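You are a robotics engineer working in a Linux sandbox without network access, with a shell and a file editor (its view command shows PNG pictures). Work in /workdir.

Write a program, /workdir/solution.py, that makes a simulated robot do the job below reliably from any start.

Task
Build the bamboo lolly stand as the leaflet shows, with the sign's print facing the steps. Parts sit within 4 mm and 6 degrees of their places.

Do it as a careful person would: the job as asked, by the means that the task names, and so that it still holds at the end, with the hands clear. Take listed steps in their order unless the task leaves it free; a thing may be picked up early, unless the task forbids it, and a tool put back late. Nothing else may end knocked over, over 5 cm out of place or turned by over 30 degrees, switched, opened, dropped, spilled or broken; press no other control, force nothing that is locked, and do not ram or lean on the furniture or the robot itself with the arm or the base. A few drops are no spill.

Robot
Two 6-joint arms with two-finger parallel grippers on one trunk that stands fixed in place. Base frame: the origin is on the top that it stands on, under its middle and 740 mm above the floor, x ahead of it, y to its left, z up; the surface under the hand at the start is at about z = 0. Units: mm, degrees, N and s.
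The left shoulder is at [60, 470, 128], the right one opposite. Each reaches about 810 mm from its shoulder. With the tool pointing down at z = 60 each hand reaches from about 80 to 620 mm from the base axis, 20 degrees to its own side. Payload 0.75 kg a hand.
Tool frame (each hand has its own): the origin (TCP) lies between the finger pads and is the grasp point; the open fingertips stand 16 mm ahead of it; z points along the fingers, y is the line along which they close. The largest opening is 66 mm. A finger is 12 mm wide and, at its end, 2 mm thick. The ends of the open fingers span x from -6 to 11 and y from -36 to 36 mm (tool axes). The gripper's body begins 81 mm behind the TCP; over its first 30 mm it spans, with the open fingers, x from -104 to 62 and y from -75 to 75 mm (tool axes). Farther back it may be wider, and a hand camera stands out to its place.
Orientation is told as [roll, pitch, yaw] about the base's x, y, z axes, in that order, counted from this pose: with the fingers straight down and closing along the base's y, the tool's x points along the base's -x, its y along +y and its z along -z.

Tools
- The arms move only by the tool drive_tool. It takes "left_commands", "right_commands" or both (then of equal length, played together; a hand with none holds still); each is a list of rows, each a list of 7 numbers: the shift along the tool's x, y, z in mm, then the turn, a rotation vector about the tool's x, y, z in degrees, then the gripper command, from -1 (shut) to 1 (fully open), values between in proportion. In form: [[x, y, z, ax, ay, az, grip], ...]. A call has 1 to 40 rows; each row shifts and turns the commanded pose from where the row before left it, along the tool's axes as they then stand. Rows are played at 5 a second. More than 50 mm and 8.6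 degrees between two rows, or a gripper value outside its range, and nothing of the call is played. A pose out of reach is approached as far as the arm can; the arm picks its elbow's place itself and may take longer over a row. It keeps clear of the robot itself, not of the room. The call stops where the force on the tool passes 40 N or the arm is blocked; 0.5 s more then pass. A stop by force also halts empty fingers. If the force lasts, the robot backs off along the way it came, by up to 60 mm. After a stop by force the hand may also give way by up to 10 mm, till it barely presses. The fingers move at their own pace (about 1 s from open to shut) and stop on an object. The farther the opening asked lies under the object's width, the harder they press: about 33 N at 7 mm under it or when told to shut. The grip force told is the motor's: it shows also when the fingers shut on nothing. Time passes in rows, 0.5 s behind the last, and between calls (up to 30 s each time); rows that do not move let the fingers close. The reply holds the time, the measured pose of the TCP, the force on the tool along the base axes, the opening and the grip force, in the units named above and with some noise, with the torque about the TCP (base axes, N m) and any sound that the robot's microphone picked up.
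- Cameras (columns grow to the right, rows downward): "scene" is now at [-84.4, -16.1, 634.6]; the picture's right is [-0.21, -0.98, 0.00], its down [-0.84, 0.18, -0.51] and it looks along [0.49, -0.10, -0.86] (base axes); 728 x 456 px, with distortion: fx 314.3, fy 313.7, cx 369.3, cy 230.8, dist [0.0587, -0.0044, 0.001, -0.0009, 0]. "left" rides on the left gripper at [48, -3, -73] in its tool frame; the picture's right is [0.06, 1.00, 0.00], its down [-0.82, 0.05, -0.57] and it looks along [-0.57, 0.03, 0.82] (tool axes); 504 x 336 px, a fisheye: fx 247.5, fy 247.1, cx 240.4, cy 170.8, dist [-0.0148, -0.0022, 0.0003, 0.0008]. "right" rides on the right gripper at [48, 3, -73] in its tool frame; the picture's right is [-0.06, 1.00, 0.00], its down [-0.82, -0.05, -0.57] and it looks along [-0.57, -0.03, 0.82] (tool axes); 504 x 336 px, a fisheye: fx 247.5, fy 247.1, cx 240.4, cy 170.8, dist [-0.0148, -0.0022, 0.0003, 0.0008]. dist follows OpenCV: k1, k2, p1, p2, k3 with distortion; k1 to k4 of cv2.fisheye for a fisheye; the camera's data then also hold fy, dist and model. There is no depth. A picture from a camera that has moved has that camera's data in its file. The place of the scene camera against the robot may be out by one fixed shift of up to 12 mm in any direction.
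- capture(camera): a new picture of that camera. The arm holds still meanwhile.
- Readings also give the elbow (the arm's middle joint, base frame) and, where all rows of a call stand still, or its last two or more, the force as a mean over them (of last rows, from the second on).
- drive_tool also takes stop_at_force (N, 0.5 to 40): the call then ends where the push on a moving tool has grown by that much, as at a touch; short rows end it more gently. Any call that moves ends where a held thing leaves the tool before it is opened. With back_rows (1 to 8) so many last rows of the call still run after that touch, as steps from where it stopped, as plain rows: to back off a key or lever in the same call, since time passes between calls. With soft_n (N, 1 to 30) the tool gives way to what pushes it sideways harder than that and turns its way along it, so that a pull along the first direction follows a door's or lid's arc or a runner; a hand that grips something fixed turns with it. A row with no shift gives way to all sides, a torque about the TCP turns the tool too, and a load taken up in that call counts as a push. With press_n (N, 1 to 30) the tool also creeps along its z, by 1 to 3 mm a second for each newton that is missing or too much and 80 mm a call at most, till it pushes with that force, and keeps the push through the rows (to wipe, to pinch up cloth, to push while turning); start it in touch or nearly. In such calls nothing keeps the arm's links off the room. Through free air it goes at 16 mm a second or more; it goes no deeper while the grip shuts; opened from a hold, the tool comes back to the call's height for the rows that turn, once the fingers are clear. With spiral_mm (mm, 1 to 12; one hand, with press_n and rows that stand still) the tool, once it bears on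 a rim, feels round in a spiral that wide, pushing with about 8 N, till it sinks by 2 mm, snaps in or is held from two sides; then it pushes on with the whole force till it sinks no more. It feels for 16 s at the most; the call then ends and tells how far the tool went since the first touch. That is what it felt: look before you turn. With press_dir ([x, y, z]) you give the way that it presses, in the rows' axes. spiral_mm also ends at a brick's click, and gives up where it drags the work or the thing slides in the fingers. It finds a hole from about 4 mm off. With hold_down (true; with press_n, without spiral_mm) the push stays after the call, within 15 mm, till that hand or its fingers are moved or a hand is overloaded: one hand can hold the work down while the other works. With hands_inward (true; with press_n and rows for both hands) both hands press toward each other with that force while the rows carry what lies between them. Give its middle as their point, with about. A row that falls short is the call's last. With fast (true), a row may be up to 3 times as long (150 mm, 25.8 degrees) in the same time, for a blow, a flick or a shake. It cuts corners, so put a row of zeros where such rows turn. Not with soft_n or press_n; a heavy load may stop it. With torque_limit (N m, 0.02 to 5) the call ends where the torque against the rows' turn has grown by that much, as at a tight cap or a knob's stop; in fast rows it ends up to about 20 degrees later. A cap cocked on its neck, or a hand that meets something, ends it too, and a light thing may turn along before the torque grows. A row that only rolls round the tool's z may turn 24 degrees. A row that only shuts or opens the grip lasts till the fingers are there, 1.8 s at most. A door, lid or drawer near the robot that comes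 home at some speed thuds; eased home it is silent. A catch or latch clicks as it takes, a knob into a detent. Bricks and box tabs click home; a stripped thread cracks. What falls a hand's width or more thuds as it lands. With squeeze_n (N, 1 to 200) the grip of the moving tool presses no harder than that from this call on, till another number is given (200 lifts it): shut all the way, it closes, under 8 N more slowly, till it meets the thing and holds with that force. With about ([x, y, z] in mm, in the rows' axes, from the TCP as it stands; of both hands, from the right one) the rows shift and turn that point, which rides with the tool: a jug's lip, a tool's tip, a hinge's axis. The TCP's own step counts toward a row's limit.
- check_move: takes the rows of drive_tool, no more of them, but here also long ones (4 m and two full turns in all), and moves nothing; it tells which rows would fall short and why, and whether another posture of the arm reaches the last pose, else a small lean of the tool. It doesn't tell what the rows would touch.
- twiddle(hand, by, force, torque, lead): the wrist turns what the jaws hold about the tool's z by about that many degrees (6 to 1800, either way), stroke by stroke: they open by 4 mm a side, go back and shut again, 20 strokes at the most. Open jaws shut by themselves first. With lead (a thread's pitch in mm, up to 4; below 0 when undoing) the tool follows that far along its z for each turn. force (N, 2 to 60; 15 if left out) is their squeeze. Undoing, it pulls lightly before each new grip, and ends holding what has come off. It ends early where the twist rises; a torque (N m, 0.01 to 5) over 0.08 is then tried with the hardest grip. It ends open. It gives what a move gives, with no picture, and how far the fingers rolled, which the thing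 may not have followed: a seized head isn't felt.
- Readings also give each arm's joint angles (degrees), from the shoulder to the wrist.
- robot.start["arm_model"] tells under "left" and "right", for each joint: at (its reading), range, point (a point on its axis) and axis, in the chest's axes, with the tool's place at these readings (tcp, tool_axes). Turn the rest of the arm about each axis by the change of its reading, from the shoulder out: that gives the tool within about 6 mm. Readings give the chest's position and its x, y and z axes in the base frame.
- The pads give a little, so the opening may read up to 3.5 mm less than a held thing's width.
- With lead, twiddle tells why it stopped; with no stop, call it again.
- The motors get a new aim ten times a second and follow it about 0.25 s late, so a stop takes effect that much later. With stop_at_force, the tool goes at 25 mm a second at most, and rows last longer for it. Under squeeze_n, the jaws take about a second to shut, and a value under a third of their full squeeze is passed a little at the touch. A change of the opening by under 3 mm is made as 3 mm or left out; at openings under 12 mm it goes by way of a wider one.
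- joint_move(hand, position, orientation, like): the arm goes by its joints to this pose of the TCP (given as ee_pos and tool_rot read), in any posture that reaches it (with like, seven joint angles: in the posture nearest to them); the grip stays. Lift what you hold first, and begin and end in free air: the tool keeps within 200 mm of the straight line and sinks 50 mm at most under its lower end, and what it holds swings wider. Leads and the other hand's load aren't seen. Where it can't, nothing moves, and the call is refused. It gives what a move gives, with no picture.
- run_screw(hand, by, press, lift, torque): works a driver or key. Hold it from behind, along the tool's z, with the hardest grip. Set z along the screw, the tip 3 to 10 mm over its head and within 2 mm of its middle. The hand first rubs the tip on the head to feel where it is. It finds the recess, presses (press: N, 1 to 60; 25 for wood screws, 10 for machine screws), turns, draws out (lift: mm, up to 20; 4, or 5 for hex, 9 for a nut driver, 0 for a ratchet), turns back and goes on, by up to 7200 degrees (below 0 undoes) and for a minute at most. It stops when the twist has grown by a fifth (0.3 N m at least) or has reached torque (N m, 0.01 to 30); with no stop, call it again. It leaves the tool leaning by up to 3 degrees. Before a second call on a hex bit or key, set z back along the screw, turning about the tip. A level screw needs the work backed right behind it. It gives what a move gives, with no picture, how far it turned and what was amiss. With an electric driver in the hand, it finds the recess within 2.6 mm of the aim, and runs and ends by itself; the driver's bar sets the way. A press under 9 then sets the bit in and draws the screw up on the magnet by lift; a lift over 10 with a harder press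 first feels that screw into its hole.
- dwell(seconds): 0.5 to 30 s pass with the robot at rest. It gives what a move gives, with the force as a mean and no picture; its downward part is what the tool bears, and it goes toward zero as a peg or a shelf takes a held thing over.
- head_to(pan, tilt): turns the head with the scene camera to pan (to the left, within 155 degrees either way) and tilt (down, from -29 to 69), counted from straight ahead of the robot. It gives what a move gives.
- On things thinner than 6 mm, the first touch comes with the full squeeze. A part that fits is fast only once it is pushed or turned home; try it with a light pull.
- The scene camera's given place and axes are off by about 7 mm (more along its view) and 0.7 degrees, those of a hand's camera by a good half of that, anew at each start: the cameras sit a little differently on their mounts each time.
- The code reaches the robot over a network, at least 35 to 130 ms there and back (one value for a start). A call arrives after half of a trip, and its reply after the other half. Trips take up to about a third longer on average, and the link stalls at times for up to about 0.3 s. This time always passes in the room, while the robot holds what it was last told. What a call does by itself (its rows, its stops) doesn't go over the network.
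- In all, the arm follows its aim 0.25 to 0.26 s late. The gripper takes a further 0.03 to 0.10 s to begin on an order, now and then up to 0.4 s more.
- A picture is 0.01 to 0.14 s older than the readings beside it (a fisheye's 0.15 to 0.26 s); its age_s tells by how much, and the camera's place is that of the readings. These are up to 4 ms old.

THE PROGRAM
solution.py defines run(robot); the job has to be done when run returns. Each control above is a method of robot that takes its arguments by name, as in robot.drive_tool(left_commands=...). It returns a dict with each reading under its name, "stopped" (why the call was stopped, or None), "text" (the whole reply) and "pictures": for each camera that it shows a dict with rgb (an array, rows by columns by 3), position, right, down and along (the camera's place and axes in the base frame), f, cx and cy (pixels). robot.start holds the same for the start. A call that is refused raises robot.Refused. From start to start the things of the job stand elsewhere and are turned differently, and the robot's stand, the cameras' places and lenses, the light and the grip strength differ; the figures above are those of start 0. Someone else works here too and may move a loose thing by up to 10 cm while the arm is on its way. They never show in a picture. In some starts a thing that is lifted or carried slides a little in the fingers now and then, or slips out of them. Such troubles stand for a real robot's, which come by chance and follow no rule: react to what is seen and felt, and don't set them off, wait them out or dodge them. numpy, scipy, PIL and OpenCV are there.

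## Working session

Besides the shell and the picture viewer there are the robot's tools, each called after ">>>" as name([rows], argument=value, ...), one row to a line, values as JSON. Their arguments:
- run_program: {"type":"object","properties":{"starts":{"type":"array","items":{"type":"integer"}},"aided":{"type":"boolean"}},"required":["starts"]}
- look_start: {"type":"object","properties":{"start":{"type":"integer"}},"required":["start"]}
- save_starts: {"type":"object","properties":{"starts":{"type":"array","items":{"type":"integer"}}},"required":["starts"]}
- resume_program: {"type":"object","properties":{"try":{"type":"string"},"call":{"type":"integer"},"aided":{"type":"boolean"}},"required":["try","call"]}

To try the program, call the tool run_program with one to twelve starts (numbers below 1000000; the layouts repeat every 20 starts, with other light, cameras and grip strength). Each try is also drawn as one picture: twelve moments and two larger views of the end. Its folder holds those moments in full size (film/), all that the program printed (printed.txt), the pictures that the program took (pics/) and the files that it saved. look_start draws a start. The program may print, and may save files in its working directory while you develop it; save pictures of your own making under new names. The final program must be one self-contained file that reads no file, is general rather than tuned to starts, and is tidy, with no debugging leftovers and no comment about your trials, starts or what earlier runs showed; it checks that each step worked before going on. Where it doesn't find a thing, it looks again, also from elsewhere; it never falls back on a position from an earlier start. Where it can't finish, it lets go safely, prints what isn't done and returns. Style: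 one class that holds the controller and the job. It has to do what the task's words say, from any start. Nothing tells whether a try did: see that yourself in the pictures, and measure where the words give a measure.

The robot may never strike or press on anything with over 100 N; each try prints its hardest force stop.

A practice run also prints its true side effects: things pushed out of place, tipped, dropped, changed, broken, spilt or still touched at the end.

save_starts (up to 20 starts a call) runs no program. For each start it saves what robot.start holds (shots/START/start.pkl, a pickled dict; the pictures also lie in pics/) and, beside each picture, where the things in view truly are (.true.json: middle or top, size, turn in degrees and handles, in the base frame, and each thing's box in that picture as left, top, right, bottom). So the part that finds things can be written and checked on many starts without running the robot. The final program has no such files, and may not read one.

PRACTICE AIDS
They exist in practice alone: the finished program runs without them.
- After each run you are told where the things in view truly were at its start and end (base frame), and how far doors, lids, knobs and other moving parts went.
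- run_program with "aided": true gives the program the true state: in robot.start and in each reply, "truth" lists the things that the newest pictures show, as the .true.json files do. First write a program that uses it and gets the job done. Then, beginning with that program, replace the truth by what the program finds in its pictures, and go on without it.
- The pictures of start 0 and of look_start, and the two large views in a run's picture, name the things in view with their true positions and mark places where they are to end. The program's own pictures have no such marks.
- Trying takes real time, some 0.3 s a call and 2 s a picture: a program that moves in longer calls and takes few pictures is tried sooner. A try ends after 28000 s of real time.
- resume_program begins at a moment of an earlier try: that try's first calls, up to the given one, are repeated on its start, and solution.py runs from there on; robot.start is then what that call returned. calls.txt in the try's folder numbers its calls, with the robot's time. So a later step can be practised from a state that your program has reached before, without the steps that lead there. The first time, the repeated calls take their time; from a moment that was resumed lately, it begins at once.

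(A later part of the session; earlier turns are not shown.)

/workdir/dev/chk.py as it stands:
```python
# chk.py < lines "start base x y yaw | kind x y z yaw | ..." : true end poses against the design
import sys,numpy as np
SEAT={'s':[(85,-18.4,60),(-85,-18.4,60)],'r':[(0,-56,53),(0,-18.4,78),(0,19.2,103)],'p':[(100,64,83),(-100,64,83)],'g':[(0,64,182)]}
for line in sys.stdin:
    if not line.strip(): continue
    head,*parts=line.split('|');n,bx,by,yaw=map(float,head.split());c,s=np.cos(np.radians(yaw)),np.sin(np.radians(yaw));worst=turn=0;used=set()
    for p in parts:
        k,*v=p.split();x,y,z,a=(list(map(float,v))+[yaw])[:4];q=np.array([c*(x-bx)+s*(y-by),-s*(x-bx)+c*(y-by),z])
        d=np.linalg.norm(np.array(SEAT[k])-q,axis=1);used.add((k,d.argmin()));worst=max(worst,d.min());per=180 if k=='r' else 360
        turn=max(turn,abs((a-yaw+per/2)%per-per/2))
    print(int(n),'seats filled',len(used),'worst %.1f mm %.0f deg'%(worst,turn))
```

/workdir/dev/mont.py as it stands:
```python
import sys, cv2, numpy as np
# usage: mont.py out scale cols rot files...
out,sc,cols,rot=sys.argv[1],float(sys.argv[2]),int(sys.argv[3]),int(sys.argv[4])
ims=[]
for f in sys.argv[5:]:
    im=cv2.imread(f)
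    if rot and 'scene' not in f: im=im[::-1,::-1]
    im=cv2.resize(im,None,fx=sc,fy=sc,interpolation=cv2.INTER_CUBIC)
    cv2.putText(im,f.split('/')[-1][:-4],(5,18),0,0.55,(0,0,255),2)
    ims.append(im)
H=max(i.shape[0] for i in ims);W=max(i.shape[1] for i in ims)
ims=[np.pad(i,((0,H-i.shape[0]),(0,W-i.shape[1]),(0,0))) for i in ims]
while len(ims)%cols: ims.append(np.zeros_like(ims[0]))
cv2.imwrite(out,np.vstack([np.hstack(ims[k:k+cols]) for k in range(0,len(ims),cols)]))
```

```bash
cd /workdir && P=runs/028_start121/pics; python3 dev/mont.py /tmp/m121.png 1.4 2 0 $P/441_left.png $P/442_right.png $P/424_left.png $P/410_scene.png; grep -n joint_move runs/028_start113/calls.txt; grep -c . runs/028_start113/calls.txt; for d in runs/028_start1*; do echo $d $(grep -c joint_move $d/calls.txt) $(grep -c head_to $d/calls.txt); done
```

```text
4:4 5.6 s joint_move
6:6 10.6 s joint_move
125:125 194.1 s joint_move
471
runs/028_start112 2 1
runs/028_start113 3 1
runs/028_start114 2 1
runs/028_start115 2 1
runs/028_start116 2 1
runs/028_start117 2 1
runs/028_start118 2 1
runs/028_start119 2 1
runs/028_start120 2 1
runs/028_start121 2 1
runs/028_start122 2 1
runs/028_start123 2 1
```

View /tmp/m121.png

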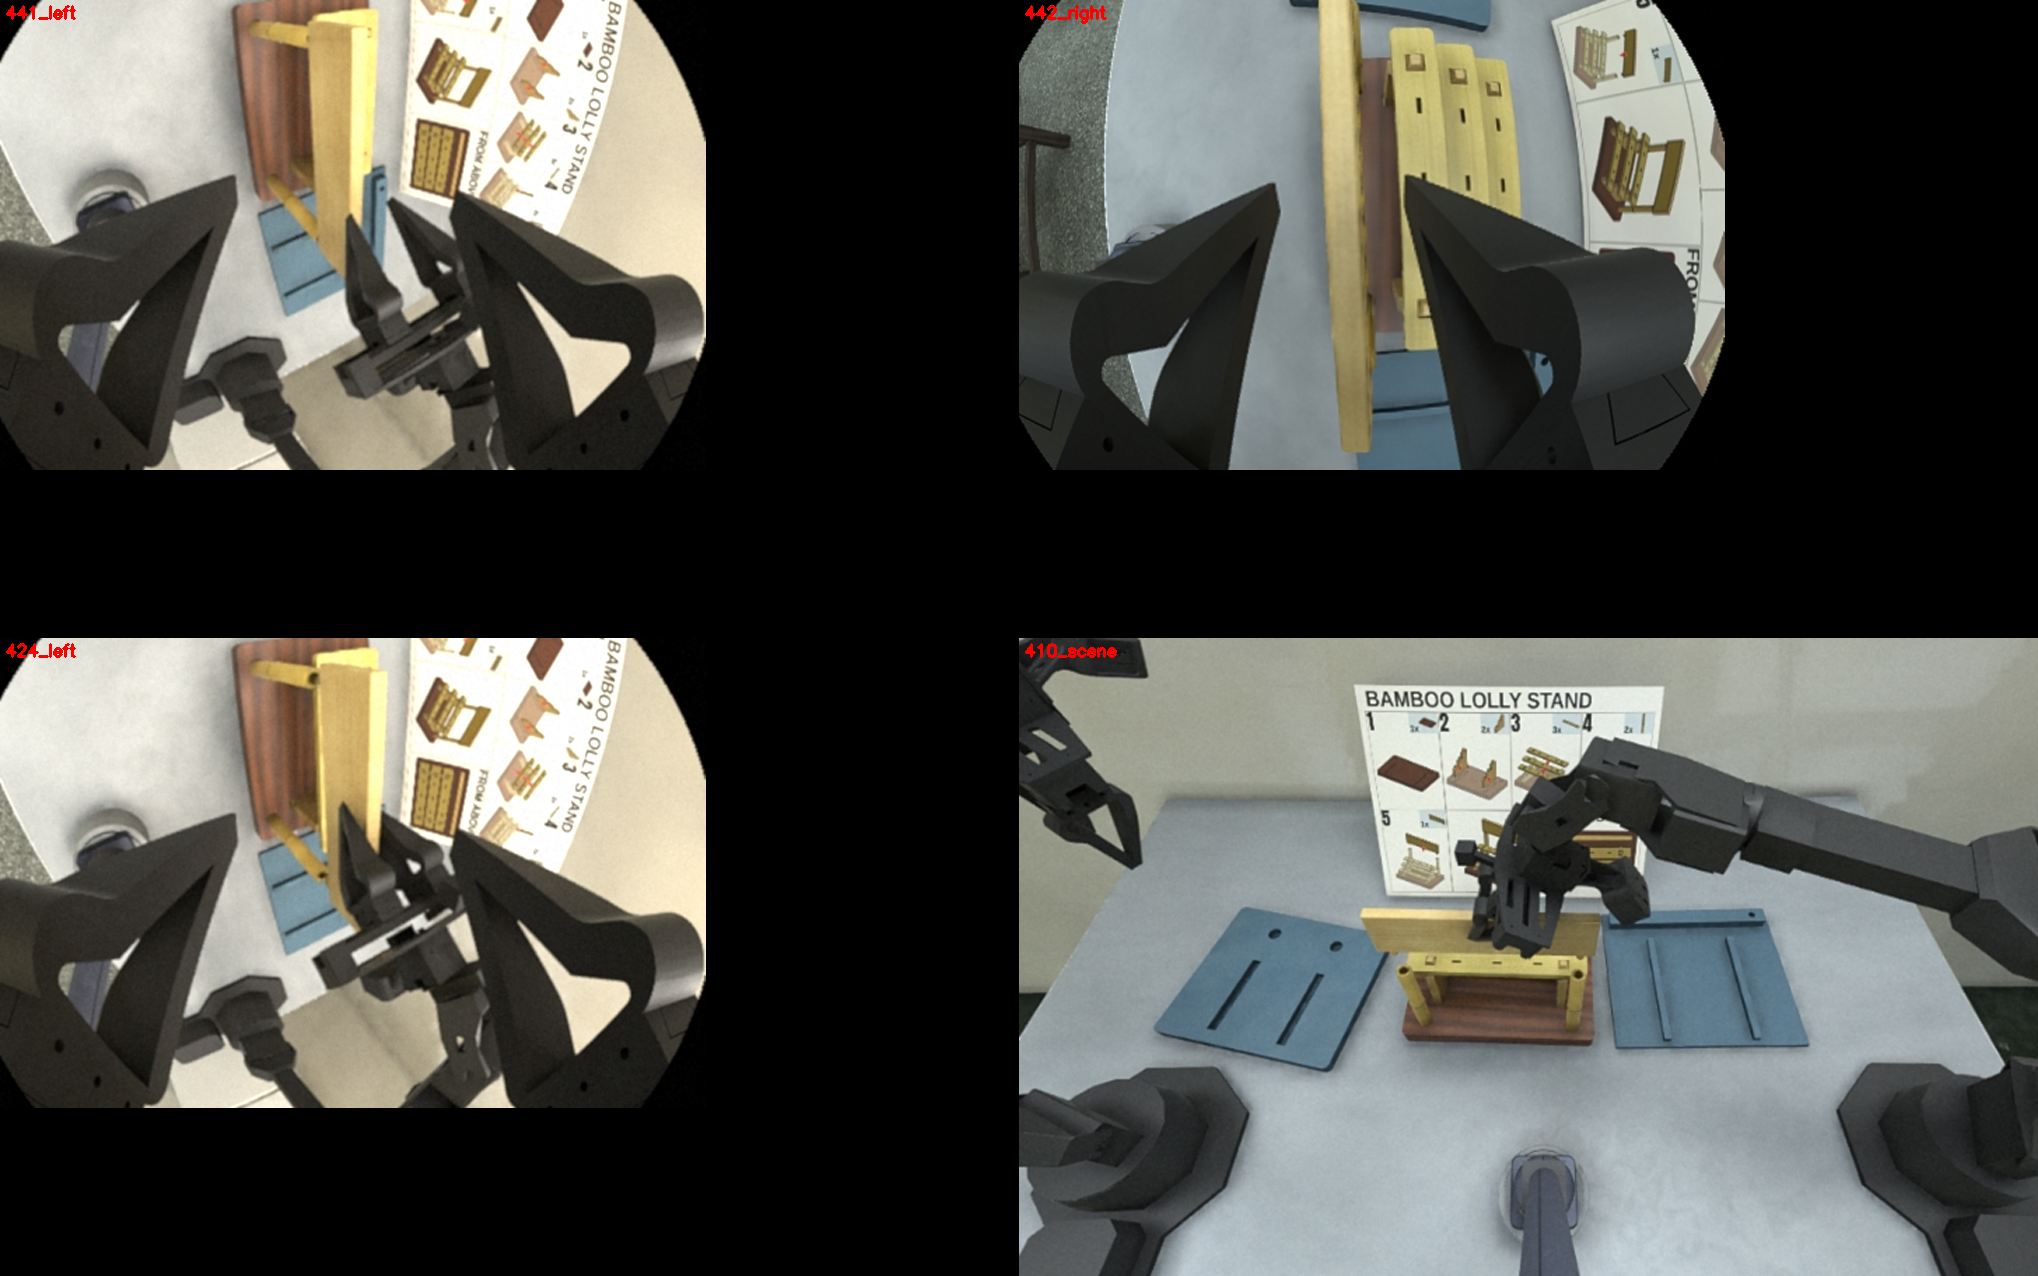

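View /workdir/runs/028_start113/film.png

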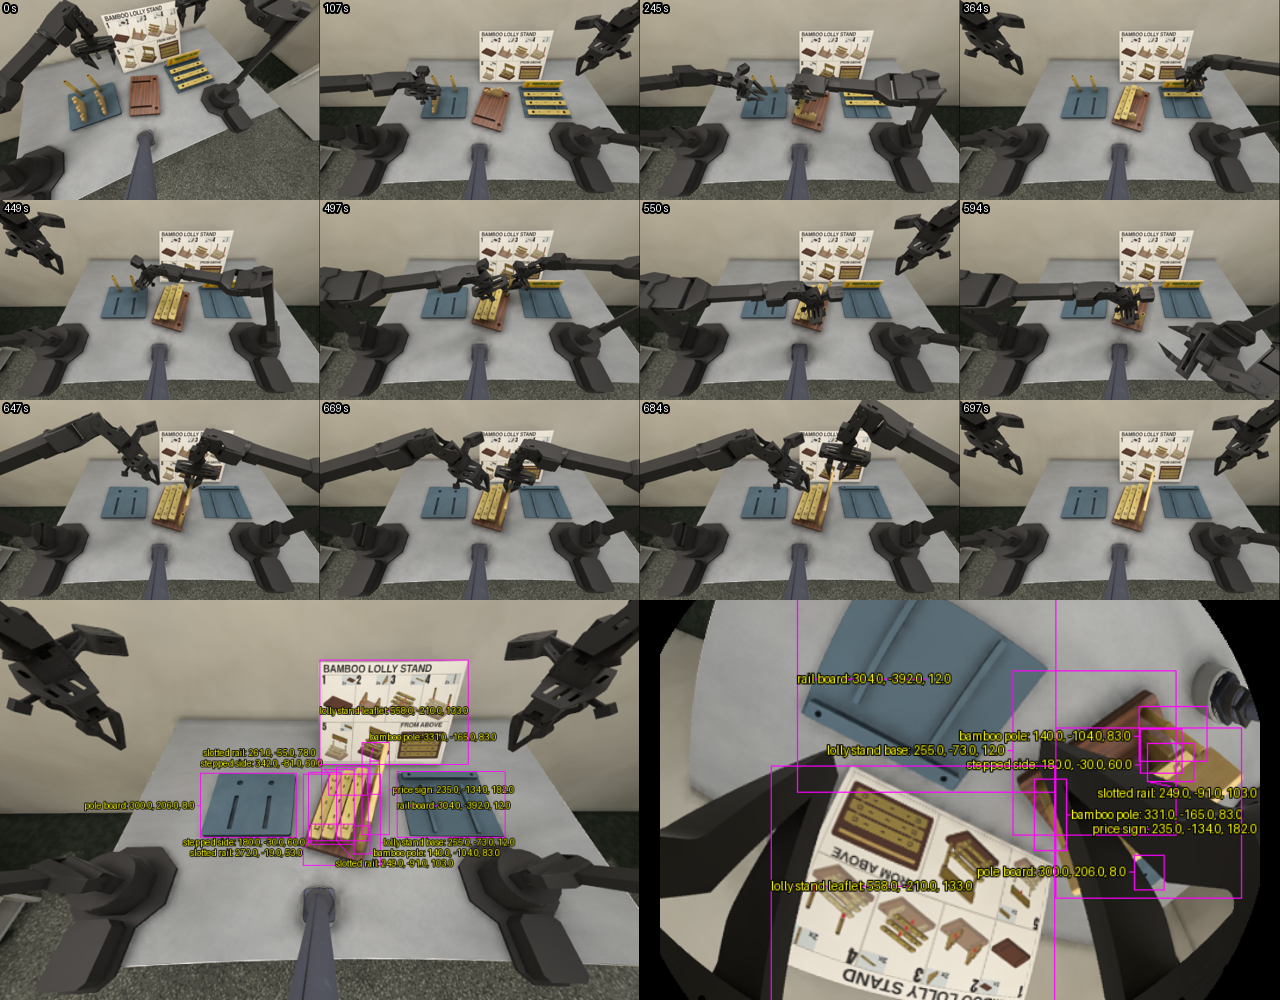

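```bash
cd /workdir && sed -n 108,140p runs/028_start113/calls.txt; ls runs/028_start113/pics | grep png | awk -F_ '$1>=112 && $1<=150' | tr '\n' ' '; cat runs/028_start113/pics/$(ls runs/028_start113/pics | grep json | awk -F_ '$1>=120' | head -1) | head -40
```

```text
108 167.1 s drive_tool
109 169.5 s drive_tool
110 170.6 s dwell
111 170.7 s capture
112 170.8 s capture
113 170.8 s capture
114 179.3 s drive_tool
115 181.1 s drive_tool
116 186.5 s drive_tool
117 187.6 s dwell
118 187.7 s capture
119 187.8 s capture
120 190.2 s drive_tool
121 191.3 s dwell
122 191.4 s capture
123 191.4 s capture
124 193.3 s drive_tool
125 194.1 s joint_move
126 196.7 s drive_tool
127 197.7 s dwell
128 197.8 s capture
129 201.6 s drive_tool
130 202.8 s drive_tool
131 203.9 s dwell
132 204.0 s capture
133 205.2 s dwell
134 205.3 s capture
135 205.4 s capture
136 205.4 s capture
137 214.4 s drive_tool
138 215.5 s dwell
139 215.6 s capture
140 215.7 s capture
113_right.png 114_left.png 115_scene.png 121_right.png 122_left.png 123_scene.png 127_right.png 128_left.png 129_scene.png 135_right.png 136_scene.png 139_right.png 140_scene.png 145_scene.png 149_scene.png {"position": [264.9, -228.2, 315.7], "right": [-0.8447, -0.519, -0.1308], "down": [-0.4166, 0.4842, 0.7695], "along": [-0.336, 0.7044, -0.6252], "f": 247.5, "cx": 240.4, "cy": 170.8, "fy": 247.1, "dist": [-0.0148, -0.0022, 0.0003, 0.0008], "model": "fisheye", "age_s": 0.181}
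```

```bash
cd /workdir && P=runs/028_start113/pics; python3 dev/mont.py /tmp/m113.png 0.9 3 0 $P/135_right.png $P/136_scene.png $P/139_right.png $P/140_scene.png $P/145_scene.png $P/149_scene.png; for f in 135_right 139_right; do cat $P/$f.json; echo; done
```

```text
{"position": [211.2, -391.7, 162.0], "right": [-0.991, 0.1337, -0.01], "down": [0.1322, 0.9872, 0.0888], "along": [0.0218, 0.0867, -0.996], "f": 247.5, "cx": 240.4, "cy": 170.8, "fy": 247.1, "dist": [-0.0148, -0.0022, 0.0003, 0.0008], "model": "fisheye", "age_s": 0.202}
{"position": [211.2, -406.3, 136.4], "right": [-0.9907, 0.1351, -0.0183], "down": [0.133, 0.9874, 0.0854], "along": [0.0297, 0.0821, -0.9962], "f": 247.5, "cx": 240.4, "cy": 170.8, "fy": 247.1, "dist": [-0.0148, -0.0022, 0.0003, 0.0008], "model": "fisheye", "age_s": 0.191}
```

View /tmp/m113.png

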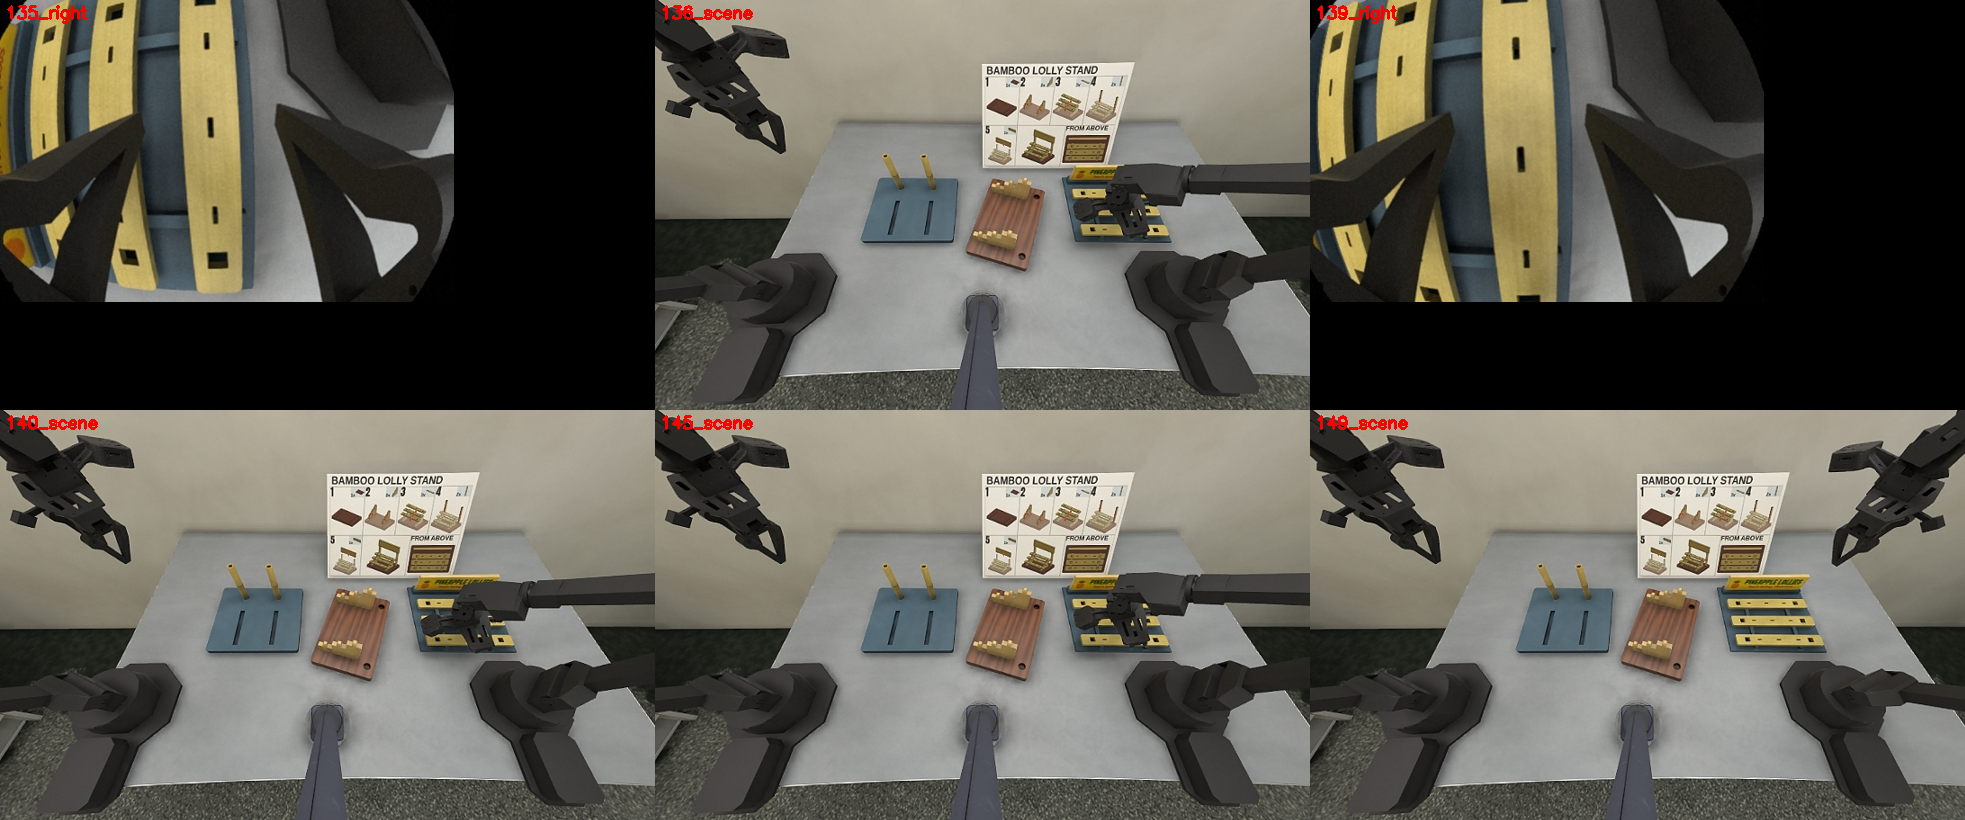

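>>> run_program(starts=[124,125,126,127,128,129,130,131], aided=false)

```text
start 124: the program ran to its end; ended at 803 s after 514 calls; force stops 0; side effects: none; picture: runs/029_start124/film.png
truly, at the start (base frame, mm): lolly stand base middle [336.0, 81.0, 12.0], turned 17.0 degrees; stepped side middle [315.0, 429.0, 57.0], turned -93.0 degrees; bamboo pole middle [422.0, 423.0, 80.0], turned -93.0 degrees; stepped side middle [309.0, 329.0, 57.0], turned -93.0 degrees; bamboo pole middle [416.0, 323.0, 80.0], turned -93.0 degrees; slotted rail middle [276.0, -234.0, 23.0], turned -99.0 degrees; slotted rail middle [337.0, -244.0, 23.0], turned -99.0 degrees; slotted rail middle [399.0, -253.0, 23.0], turned -99.0 degrees; price sign middle [457.0, -262.0, 48.0], turned -99.0 degrees; rail board middle [363.0, -248.0, 12.0], turned -99.0 degrees; pole board middle [347.0, 377.0, 8.0], turned -93.0 degrees; lolly stand leaflet middle [627.0, 70.0, 133.0], turned -90.0 degrees
truly, at the end (base frame, mm): lolly stand base middle [336.0, 81.0, 12.0], turned 17.0 degrees; stepped side middle [260.0, 38.0, 60.0], turned 17.0 degrees; bamboo pole middle [221.0, 113.0, 83.0], turned -157.0 degrees; stepped side middle [423.0, 88.0, 60.0], turned 17.0 degrees; bamboo pole middle [412.0, 172.0, 83.0], turned -104.0 degrees; slotted rail middle [353.0, 27.0, 53.0], turned 17.0 degrees; slotted rail middle [341.0, 63.0, 78.0], turned 17.0 degrees; slotted rail middle [330.0, 98.0, 103.0], turned 17.0 degrees; price sign middle [317.0, 142.0, 182.0], turned 17.0 degrees; pole board middle [347.0, 377.0, 8.0], turned -93.0 degrees; rail board middle [364.0, -248.0, 12.0], turned -99.0 degrees
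The stand is built.

start 125: the program ran to its end; ended at 713 s after 467 calls; force stops 0; side effects: none; picture: runs/029_start125/film.png
truly, at the start (base frame, mm): lolly stand base middle [361.0, -56.0, 12.0], turned 93.0 degrees; stepped side middle [310.0, 284.0, 57.0], turned -89.0 degrees; bamboo pole middle [417.0, 286.0, 80.0], turned -89.0 degrees; stepped side middle [312.0, 184.0, 57.0], turned -89.0 degrees; bamboo pole middle [419.0, 186.0, 80.0], turned -89.0 degrees; slotted rail middle [266.0, -336.0, 23.0], turned -91.0 degrees; slotted rail middle [328.0, -338.0, 23.0], turned -91.0 degrees; slotted rail middle [390.0, -339.0, 23.0], turned -91.0 degrees; price sign middle [449.0, -341.0, 48.0], turned -91.0 degrees; pole board middle [346.0, 234.0, 8.0], turned -89.0 degrees; rail board middle [354.0, -339.0, 12.0], turned -91.0 degrees; lolly stand leaflet middle [613.0, -45.0, 133.0], turned -86.0 degrees
truly, at the end (base frame, mm): lolly stand base middle [361.0, -56.0, 12.0], turned 93.0 degrees; stepped side middle [375.0, 30.0, 60.0], turned 93.0 degrees; bamboo pole middle [292.0, 40.0, 83.0], turned -111.0 degrees; stepped side middle [384.0, -140.0, 60.0], turned 93.0 degrees; bamboo pole middle [303.0, -159.0, 83.0], turned 168.0 degrees; slotted rail middle [418.0, -53.0, 53.0], turned 93.0 degrees; slotted rail middle [380.0, -55.0, 78.0], turned -87.0 degrees; slotted rail middle [342.0, -56.0, 103.0], turned -87.0 degrees; price sign middle [297.0, -59.0, 182.0], turned 93.0 degrees; rail board middle [354.0, -339.0, 12.0], turned -91.0 degrees; pole board middle [346.0, 235.0, 8.0], turned -89.0 degrees
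The stand is built.

start 126: the program ran to its end; ended at 770 s after 536 calls; force stops 0; side effects: none; picture: runs/029_start126/film.png
truly, at the start (base frame, mm): lolly stand base middle [336.0, 46.0, 12.0], turned -156.0 degrees; stepped side middle [297.0, 436.0, 57.0], turned -82.0 degrees; bamboo pole middle [403.0, 451.0, 80.0], turned -82.0 degrees; stepped side middle [312.0, 337.0, 57.0], turned -82.0 degrees; bamboo pole middle [417.0, 353.0, 80.0], turned -82.0 degrees; slotted rail middle [271.0, -267.0, 23.0], turned -88.0 degrees; slotted rail middle [333.0, -265.0, 23.0], turned -88.0 degrees; slotted rail middle [395.0, -262.0, 23.0], turned -88.0 degrees; price sign middle [454.0, -260.0, 48.0], turned -88.0 degrees; rail board middle [359.0, -264.0, 12.0], turned -88.0 degrees; lolly stand leaflet middle [613.0, 67.0, 133.0], turned -88.0 degrees; pole board middle [339.0, 391.0, 8.0], turned -82.0 degrees
truly, at the end (base frame, mm): lolly stand base middle [337.0, 42.0, 12.0], turned -155.0 degrees; stepped side middle [252.0, 22.0, 60.0], turned -155.0 degrees; bamboo pole middle [274.0, -59.0, 83.0], turned -151.0 degrees; stepped side middle [406.0, 95.0, 60.0], turned -155.0 degrees; bamboo pole middle [454.0, 27.0, 83.0], turned -164.0 degrees; slotted rail middle [313.0, 93.0, 53.0], turned 25.0 degrees; slotted rail middle [329.0, 58.0, 78.0], turned 25.0 degrees; slotted rail middle [345.0, 24.0, 103.0], turned -155.0 degrees; price sign middle [364.0, -15.0, 182.0], turned -155.0 degrees; pole board middle [338.0, 392.0, 8.0], turned -82.0 degrees; rail board middle [358.0, -264.0, 12.0], turned -88.0 degrees
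Trouble: the side has slipped from the fingers.
The stand is built.

start 127: the program ran to its end; ended at 869 s after 502 calls; force stops 0; side effects: none; picture: runs/029_start127/film.png
truly, at the start (base frame, mm): lolly stand base middle [322.0, -91.0, 12.0], turned 176.0 degrees; stepped side middle [299.0, 291.0, 57.0], turned -84.0 degrees; bamboo pole middle [405.0, 302.0, 80.0], turned -84.0 degrees; stepped side middle [309.0, 192.0, 57.0], turned -84.0 degrees; bamboo pole middle [416.0, 203.0, 80.0], turned -84.0 degrees; slotted rail middle [274.0, -354.0, 23.0], turned -92.0 degrees; slotted rail middle [336.0, -356.0, 23.0], turned -92.0 degrees; slotted rail middle [398.0, -358.0, 23.0], turned -92.0 degrees; price sign middle [457.0, -360.0, 48.0], turned -92.0 degrees; rail board middle [362.0, -357.0, 12.0], turned -92.0 degrees; pole board middle [339.0, 245.0, 8.0], turned -84.0 degrees; lolly stand leaflet middle [607.0, 30.0, 133.0], turned -87.0 degrees
truly, at the end (base frame, mm): lolly stand base middle [323.0, -92.0, 12.0], turned 176.0 degrees; stepped side middle [240.0, -68.0, 60.0], turned 176.0 degrees; bamboo pole middle [219.0, -149.0, 83.0], turned -54.0 degrees; stepped side middle [409.0, -79.0, 60.0], turned 176.0 degrees; bamboo pole middle [418.0, -163.0, 83.0], turned 128.0 degrees; slotted rail middle [328.0, -36.0, 53.0], turned -4.0 degrees; slotted rail middle [324.0, -73.0, 78.0], turned -4.0 degrees; slotted rail middle [322.0, -111.0, 103.0], turned -4.0 degrees; price sign middle [318.0, -156.0, 182.0], turned 176.0 degrees; rail board middle [362.0, -357.0, 12.0], turned -92.0 degrees; pole board middle [339.0, 245.0, 8.0], turned -84.0 degrees
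Trouble: the rail has slipped from the fingers.
The stand is built.

start 128: the program ran to its end; ended at 683 s after 441 calls; force stops 0; side effects: none; picture: runs/029_start128/film.png
truly, at the start (base frame, mm): lolly stand base middle [311.0, 13.0, 12.0], turned -177.0 degrees; stepped side middle [249.0, 381.0, 57.0], turned -81.0 degrees; bamboo pole middle [355.0, 398.0, 80.0], turned -81.0 degrees; stepped side middle [265.0, 283.0, 57.0], turned -81.0 degrees; bamboo pole middle [371.0, 300.0, 80.0], turned -81.0 degrees; slotted rail middle [216.0, -295.0, 23.0], turned -88.0 degrees; slotted rail middle [278.0, -293.0, 23.0], turned -88.0 degrees; slotted rail middle [340.0, -290.0, 23.0], turned -88.0 degrees; price sign middle [399.0, -288.0, 48.0], turned -88.0 degrees; rail board middle [304.0, -292.0, 12.0], turned -88.0 degrees; pole board middle [292.0, 338.0, 8.0], turned -81.0 degrees; lolly stand leaflet middle [572.0, -13.0, 133.0], turned -88.0 degrees
truly, at the end (base frame, mm): lolly stand base middle [312.0, 13.0, 12.0], turned -177.0 degrees; stepped side middle [226.0, 27.0, 60.0], turned -177.0 degrees; bamboo pole middle [215.0, -57.0, 83.0], turned -140.0 degrees; stepped side middle [396.0, 36.0, 60.0], turned -177.0 degrees; bamboo pole middle [414.0, -47.0, 83.0], turned -134.0 degrees; slotted rail middle [309.0, 69.0, 53.0], turned 3.0 degrees; slotted rail middle [312.0, 31.0, 78.0], turned 3.0 degrees; slotted rail middle [312.0, -7.0, 103.0], turned -177.0 degrees; price sign middle [314.0, -53.0, 182.0], turned -177.0 degrees; pole board middle [291.0, 338.0, 8.0], turned -81.0 degrees; rail board middle [304.0, -292.0, 12.0], turned -88.0 degrees
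The stand is built.

start 129: the program ran to its end; ended at 663 s after 437 calls; force stops 0; side effects: none; picture: runs/029_start129/film.png
truly, at the start (base frame, mm): lolly stand base middle [311.0, -4.0, 12.0], turned -93.0 degrees; stepped side middle [314.0, 352.0, 57.0], turned -91.0 degrees; bamboo pole middle [421.0, 351.0, 80.0], turned -91.0 degrees; stepped side middle [313.0, 252.0, 57.0], turned -91.0 degrees; bamboo pole middle [420.0, 251.0, 80.0], turned -91.0 degrees; slotted rail middle [269.0, -305.0, 23.0], turned -85.0 degrees; slotted rail middle [331.0, -299.0, 23.0], turned -85.0 degrees; slotted rail middle [393.0, -294.0, 23.0], turned -85.0 degrees; price sign middle [451.0, -289.0, 48.0], turned -85.0 degrees; rail board middle [357.0, -297.0, 12.0], turned -85.0 degrees; pole board middle [349.0, 302.0, 8.0], turned -91.0 degrees; lolly stand leaflet middle [597.0, -30.0, 133.0], turned -90.0 degrees
truly, at the end (base frame, mm): lolly stand base middle [311.0, -4.0, 12.0], turned -93.0 degrees; stepped side middle [297.0, 82.0, 60.0], turned -93.0 degrees; bamboo pole middle [380.0, 92.0, 83.0], turned -111.0 degrees; stepped side middle [289.0, -88.0, 60.0], turned -93.0 degrees; bamboo pole middle [371.0, -108.0, 83.0], turned 175.0 degrees; slotted rail middle [256.0, -1.0, 53.0], turned -93.0 degrees; slotted rail middle [294.0, -2.0, 78.0], turned -93.0 degrees; slotted rail middle [331.0, -4.0, 103.0], turned -93.0 degrees; price sign middle [375.0, -8.0, 182.0], turned -93.0 degrees; pole board middle [349.0, 301.0, 8.0], turned -90.0 degrees; rail board middle [357.0, -297.0, 12.0], turned -85.0 degrees
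The stand is built.

start 130: the program ran to its end; ended at 699 s after 437 calls; force stops 0; side effects: none; picture: runs/029_start130/film.png
truly, at the start (base frame, mm): lolly stand base middle [287.0, 35.0, 12.0], turned -172.0 degrees; stepped side middle [266.0, 391.0, 57.0], turned -99.0 degrees; bamboo pole middle [372.0, 375.0, 80.0], turned -99.0 degrees; stepped side middle [251.0, 292.0, 57.0], turned -99.0 degrees; bamboo pole middle [356.0, 276.0, 80.0], turned -99.0 degrees; slotted rail middle [227.0, -277.0, 23.0], turned -101.0 degrees; slotted rail middle [288.0, -288.0, 23.0], turned -101.0 degrees; slotted rail middle [348.0, -300.0, 23.0], turned -101.0 degrees; price sign middle [406.0, -312.0, 48.0], turned -101.0 degrees; lolly stand leaflet middle [557.0, 102.0, 133.0], turned -95.0 degrees; pole board middle [293.0, 336.0, 8.0], turned -99.0 degrees; rail board middle [313.0, -293.0, 12.0], turned -101.0 degrees
truly, at the end (base frame, mm): lolly stand base middle [288.0, 35.0, 12.0], turned -172.0 degrees; stepped side middle [201.0, 41.0, 60.0], turned -172.0 degrees; bamboo pole middle [197.0, -43.0, 83.0], turned -150.0 degrees; stepped side middle [369.0, 65.0, 60.0], turned -172.0 degrees; bamboo pole middle [395.0, -15.0, 83.0], turned -158.0 degrees; slotted rail middle [280.0, 91.0, 53.0], turned 8.0 degrees; slotted rail middle [285.0, 53.0, 78.0], turned 8.0 degrees; slotted rail middle [291.0, 16.0, 103.0], turned -172.0 degrees; price sign middle [297.0, -29.0, 182.0], turned -172.0 degrees; pole board middle [292.0, 337.0, 8.0], turned -99.0 degrees; rail board middle [314.0, -294.0, 12.0], turned -101.0 degrees
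The stand is built.

start 131: the program ran to its end; ended at 727 s after 492 calls; force stops 0; side effects: none; picture: runs/029_start131/film.png
truly, at the start (base frame, mm): lolly stand base middle [315.0, -104.0, 12.0], turned -82.0 degrees; stepped side middle [312.0, 272.0, 57.0], turned -90.0 degrees; bamboo pole middle [419.0, 272.0, 80.0], turned -90.0 degrees; stepped side middle [311.0, 172.0, 57.0], turned -90.0 degrees; bamboo pole middle [418.0, 172.0, 80.0], turned -90.0 degrees; slotted rail middle [271.0, -414.0, 23.0], turned -87.0 degrees; slotted rail middle [333.0, -412.0, 23.0], turned -87.0 degrees; slotted rail middle [395.0, -409.0, 23.0], turned -87.0 degrees; price sign middle [454.0, -406.0, 48.0], turned -87.0 degrees; pole board middle [347.0, 222.0, 8.0], turned -90.0 degrees; lolly stand leaflet middle [609.0, -72.0, 133.0], turned -90.0 degrees; rail board middle [359.0, -410.0, 12.0], turned -87.0 degrees
truly, at the end (base frame, mm): lolly stand base middle [315.0, -104.0, 12.0], turned -82.0 degrees; stepped side middle [285.0, -22.0, 60.0], turned -82.0 degrees; bamboo pole middle [365.0, 4.0, 83.0], turned -124.0 degrees; stepped side middle [309.0, -190.0, 60.0], turned -82.0 degrees; bamboo pole middle [393.0, -193.0, 83.0], turned 152.0 degrees; slotted rail middle [260.0, -111.0, 53.0], turned -82.0 degrees; slotted rail middle [297.0, -107.0, 78.0], turned -82.0 degrees; slotted rail middle [334.0, -101.0, 103.0], turned -82.0 degrees; price sign middle [378.0, -95.0, 182.0], turned -82.0 degrees; rail board middle [359.0, -410.0, 12.0], turned -87.0 degrees; pole board middle [347.0, 222.0, 8.0], turned -90.0 degrees
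The stand is built.
```

```bash
cd /workdir; cat > /tmp/e029.txt <<'EOF'
124 336 81 17|s 260 38 60 17|p 221 113 83|s 423 88 60 17|p 412 172 83|r 353 27 53 17|r 341 63 78 17|r 330 98 103 17|g 317 142 182 17
125 361 -56 93|s 375 30 60 93|p 292 40 83|s 384 -140 60 93|p 303 -159 83|r 418 -53 53 93|r 380 -55 78 -87|r 342 -56 103 -87|g 297 -59 182 93
126 337 42 -155|s 252 22 60 -155|p 274 -59 83|s 406 95 60 -155|p 454 27 83|r 313 93 53 25|r 329 58 78 25|r 345 24 103 -155|g 364 -15 182 -155
127 323 -92 176|s 240 -68 60 176|p 219 -149 83|s 409 -79 60 176|p 418 -163 83|r 328 -36 53 -4|r 324 -73 78 -4|r 322 -111 103 -4|g 318 -156 182 176
128 312 13 -177|s 226 27 60 -177|p 215 -57 83|s 396 36 60 -177|p 414 -47 83|r 309 69 53 3|r 312 31 78 3|r 312 -7 103 -177|g 314 -53 182 -177
129 311 -4 -93|s 297 82 60 -93|p 380 92 83|s 289 -88 60 -93|p 371 -108 83|r 256 -1 53 -93|r 294 -2 78 -93|r 331 -4 103 -93|g 375 -8 182 -93
130 288 35 -172|s 201 41 60 -172|p 197 -43 83|s 369 65 60 -172|p 395 -15 83|r 280 91 53 8|r 285 53 78 8|r 291 16 103 -172|g 297 -29 182 -172
131 315 -104 -82|s 285 -22 60 -82|p 365 4 83|s 309 -190 60 -82|p 393 -193 83|r 260 -111 53 -82|r 297 -107 78 -82|r 334 -101 103 -82|g 378 -95 182 -82
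EOF
python3 dev/chk.py < /tmp/e029.txt; cmp solution.py runs/029_start131/solution.py && cmp solution.py runs/028_start112/solution.py && echo "same file in both runs"; for s in 126 127; do echo; ls runs/029_start$s/pics | grep scene.png | head -60 | tr '\n' ' '; done
```

```text
124 seats filled 8 worst 1.4 mm 0 deg
125 seats filled 8 worst 1.1 mm 0 deg
126 seats filled 8 worst 1.0 mm 0 deg
127 seats filled 8 worst 1.1 mm 0 deg
128 seats filled 8 worst 2.5 mm 0 deg
129 seats filled 8 worst 1.7 mm 0 deg
130 seats filled 8 worst 1.1 mm 0 deg
131 seats filled 8 worst 1.3 mm 0 deg
same file in both runs

000_scene.png 003_scene.png 011_scene.png 013_scene.png 020_scene.png 024_scene.png 033_scene.png 038_scene.png 044_scene.png 051_scene.png 056_scene.png 063_scene.png 070_scene.png 077_scene.png 081_scene.png 090_scene.png 093_scene.png 099_scene.png 101_scene.png 107_scene.png 114_scene.png 118_scene.png 125_scene.png 131_scene.png 135_scene.png 143_scene.png 149_scene.png 154_scene.png 160_scene.png 165_scene.png 173_scene.png 179_scene.png 184_scene.png 190_scene.png 196_scene.png 204_scene.png 208_scene.png 216_scene.png 221_scene.png 226_scene.png 232_scene.png 237_scene.png 242_scene.png 248_scene.png 254_scene.png 260_scene.png 264_scene.png 272_scene.png 277_scene.png 282_scene.png 288_scene.png 293_scene.png 298_scene.png 303_scene.png 309_scene.png 315_scene.png 320_scene.png 324_scene.png 332_scene.png 336_scene.png 
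000_scene.png 003_scene.png 010_scene.png 012_scene.png 019_scene.png 023_scene.png 032_scene.png 039_scene.png 045_scene.png 052_scene.png 057_scene.png 065_scene.png 072_scene.png 079_scene.png 083_scene.png 092_scene.png 098_scene.png 104_scene.png 112_scene.png 117_scene.png 122_scene.png 130_scene.png 136_scene.png 143_scene.png 147_scene.png 155_scene.png 160_scene.png 165_scene.png 171_scene.png 176_scene.png 182_scene.png 188_scene.png 194_scene.png 198_scene.png 205_scene.png 210_scene.png 212_scene.png 218_scene.png 224_scene.png 230_scene.png 234_scene.png 242_scene.png 247_scene.png 252_scene.png 259_scene.png 264_scene.png 270_scene.png 276_scene.png 281_scene.png 285_scene.png 293_scene.png 297_scene.png 302_scene.png 309_scene.png 314_scene.png 320_scene.png 326_scene.png 332_scene.png 336_scene.png 344_scene.png 
```

View /workdir/runs/029_start126/film.png

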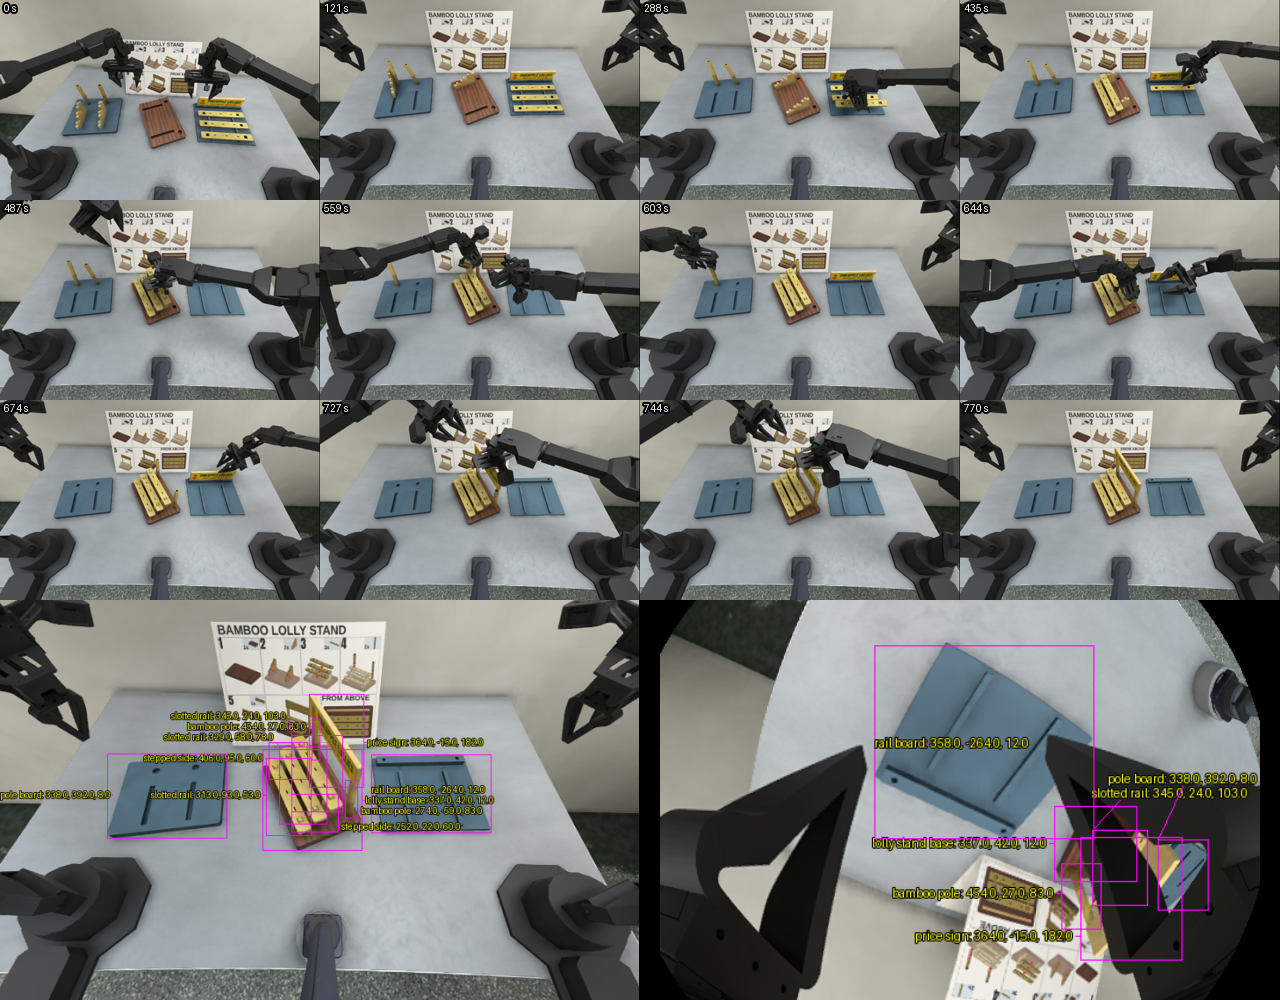

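View /workdir/runs/029_start127/film.png

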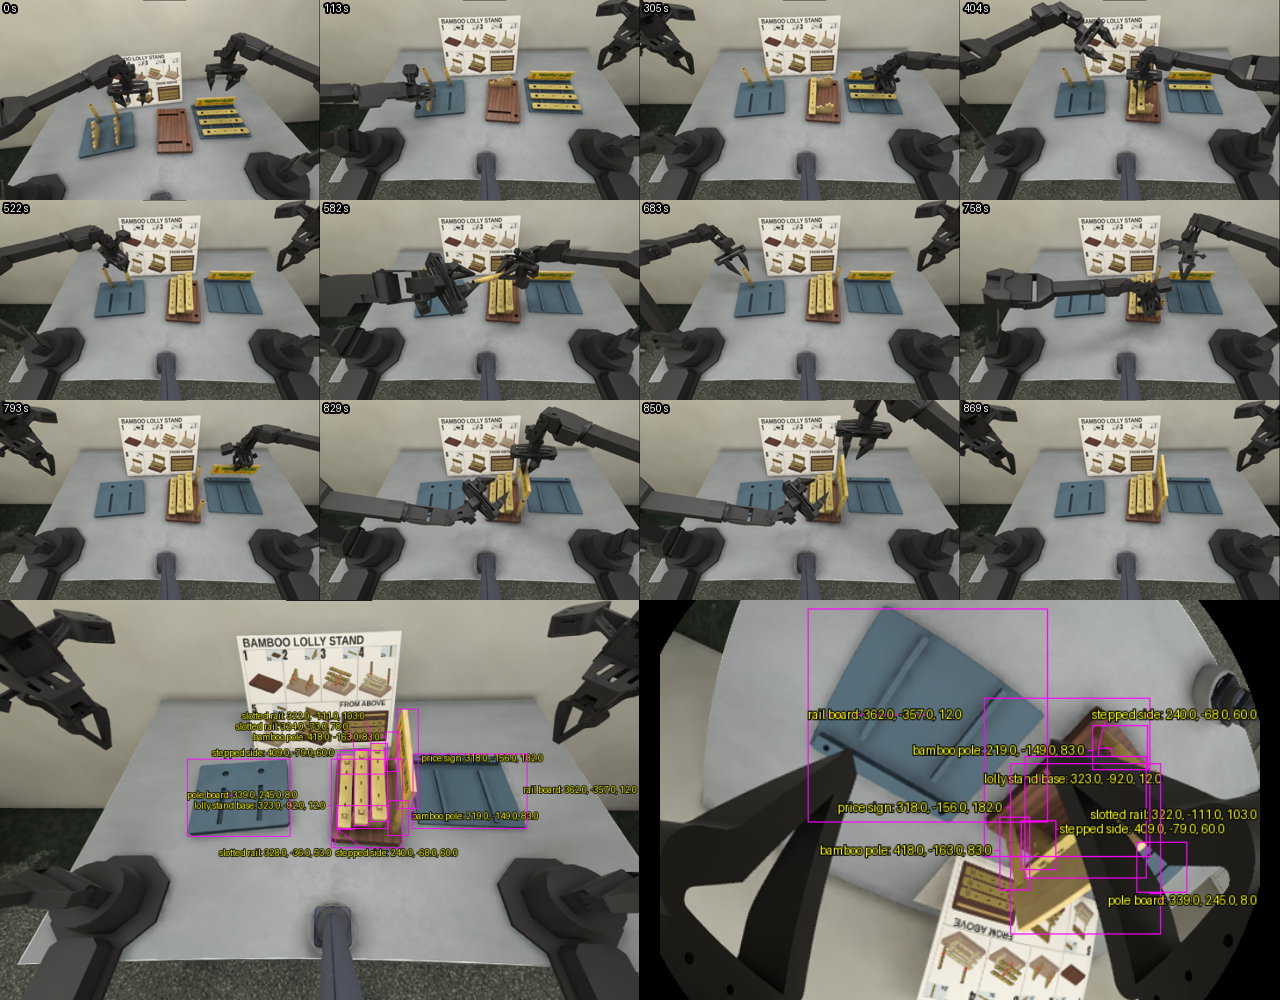

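```bash
cd /workdir && A=runs/029_start126/pics; B=runs/029_start127/pics; python3 - <<'EOF'
import cv2,numpy as np,glob
def tile(f,box):
    im=cv2.imread(f)[box[1]:box[3],box[0]:box[2]]
    im=cv2.resize(im,None,fx=1.25,fy=1.25,interpolation=cv2.INTER_CUBIC)
    cv2.putText(im,f.split('start')[1].replace('/pics/',' ')[:-10],(5,18),0,.6,(0,0,255),2);return im
A='runs/029_start126/pics/%03d_scene.png';B='runs/029_start127/pics/%03d_scene.png'
box=(100,90,620,330)
rows=[[A%k for k in (81,90,101)],[A%k for k in (125,149,173)],[A%k for k in (184,196,204)],[B%k for k in (198,205,212)]]
cv2.imwrite('/tmp/slips.png',np.vstack([np.hstack([tile(f,box) for f in r]) for r in rows]))
# shift of the base's near corner region over time in 126
fs=sorted(glob.glob('runs/029_start126/pics/*_scene.png'))[1:]
ref=cv2.imread(A%13,0).astype(np.float32)
t=ref[266:288,325:365]
for f in fs:
    im=cv2.imread(f,0).astype(np.float32)
    r=cv2.matchTemplate(im[256:298,315:375],t,cv2.TM_CCOEFF_NORMED)
    r=cv2.resize(r,None,fx=8,fy=8,interpolation=cv2.INTER_CUBIC);_,m,_,p=cv2.minMaxLoc(r)
    if m>.9 and int(f.split('/')[-1][:3])<260: print(f.split('/')[-1][:3],'%.1f %.1f'%((p[0]+.5)/8-10.5,(p[1]+.5)/8-10.5),end=' | ')
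EOF
```

```text
003 -0.1 0.1 | 011 -0.1 0.1 | 013 -0.1 0.1 | 020 -0.1 0.1 | 024 -0.1 0.1 | 033 -0.1 0.1 | 038 0.1 -0.1 | 044 0.2 -0.1 | 051 0.3 0.1 | 056 0.3 0.1 | 063 0.3 0.1 | 077 -0.1 0.1 | 081 -0.1 0.1 | 090 -0.1 0.1 | 093 -0.1 0.1 | 099 -0.1 0.1 | 101 -0.1 0.1 | 107 -0.1 0.1 | 114 0.2 -0.1 | 118 0.2 -0.1 | 125 0.1 0.1 | 131 -0.1 0.1 | 135 -0.1 0.1 | 143 -0.1 0.1 | 149 -0.1 -0.1 | 154 0.2 -0.2 | 160 -0.1 -0.1 | 165 0.1 -0.1 | 179 3.2 -0.4 | 184 3.3 -0.4 | 196 3.3 -0.3 | 204 3.3 -0.3 | 208 3.3 -0.3 | 216 3.3 -0.3 | 
```

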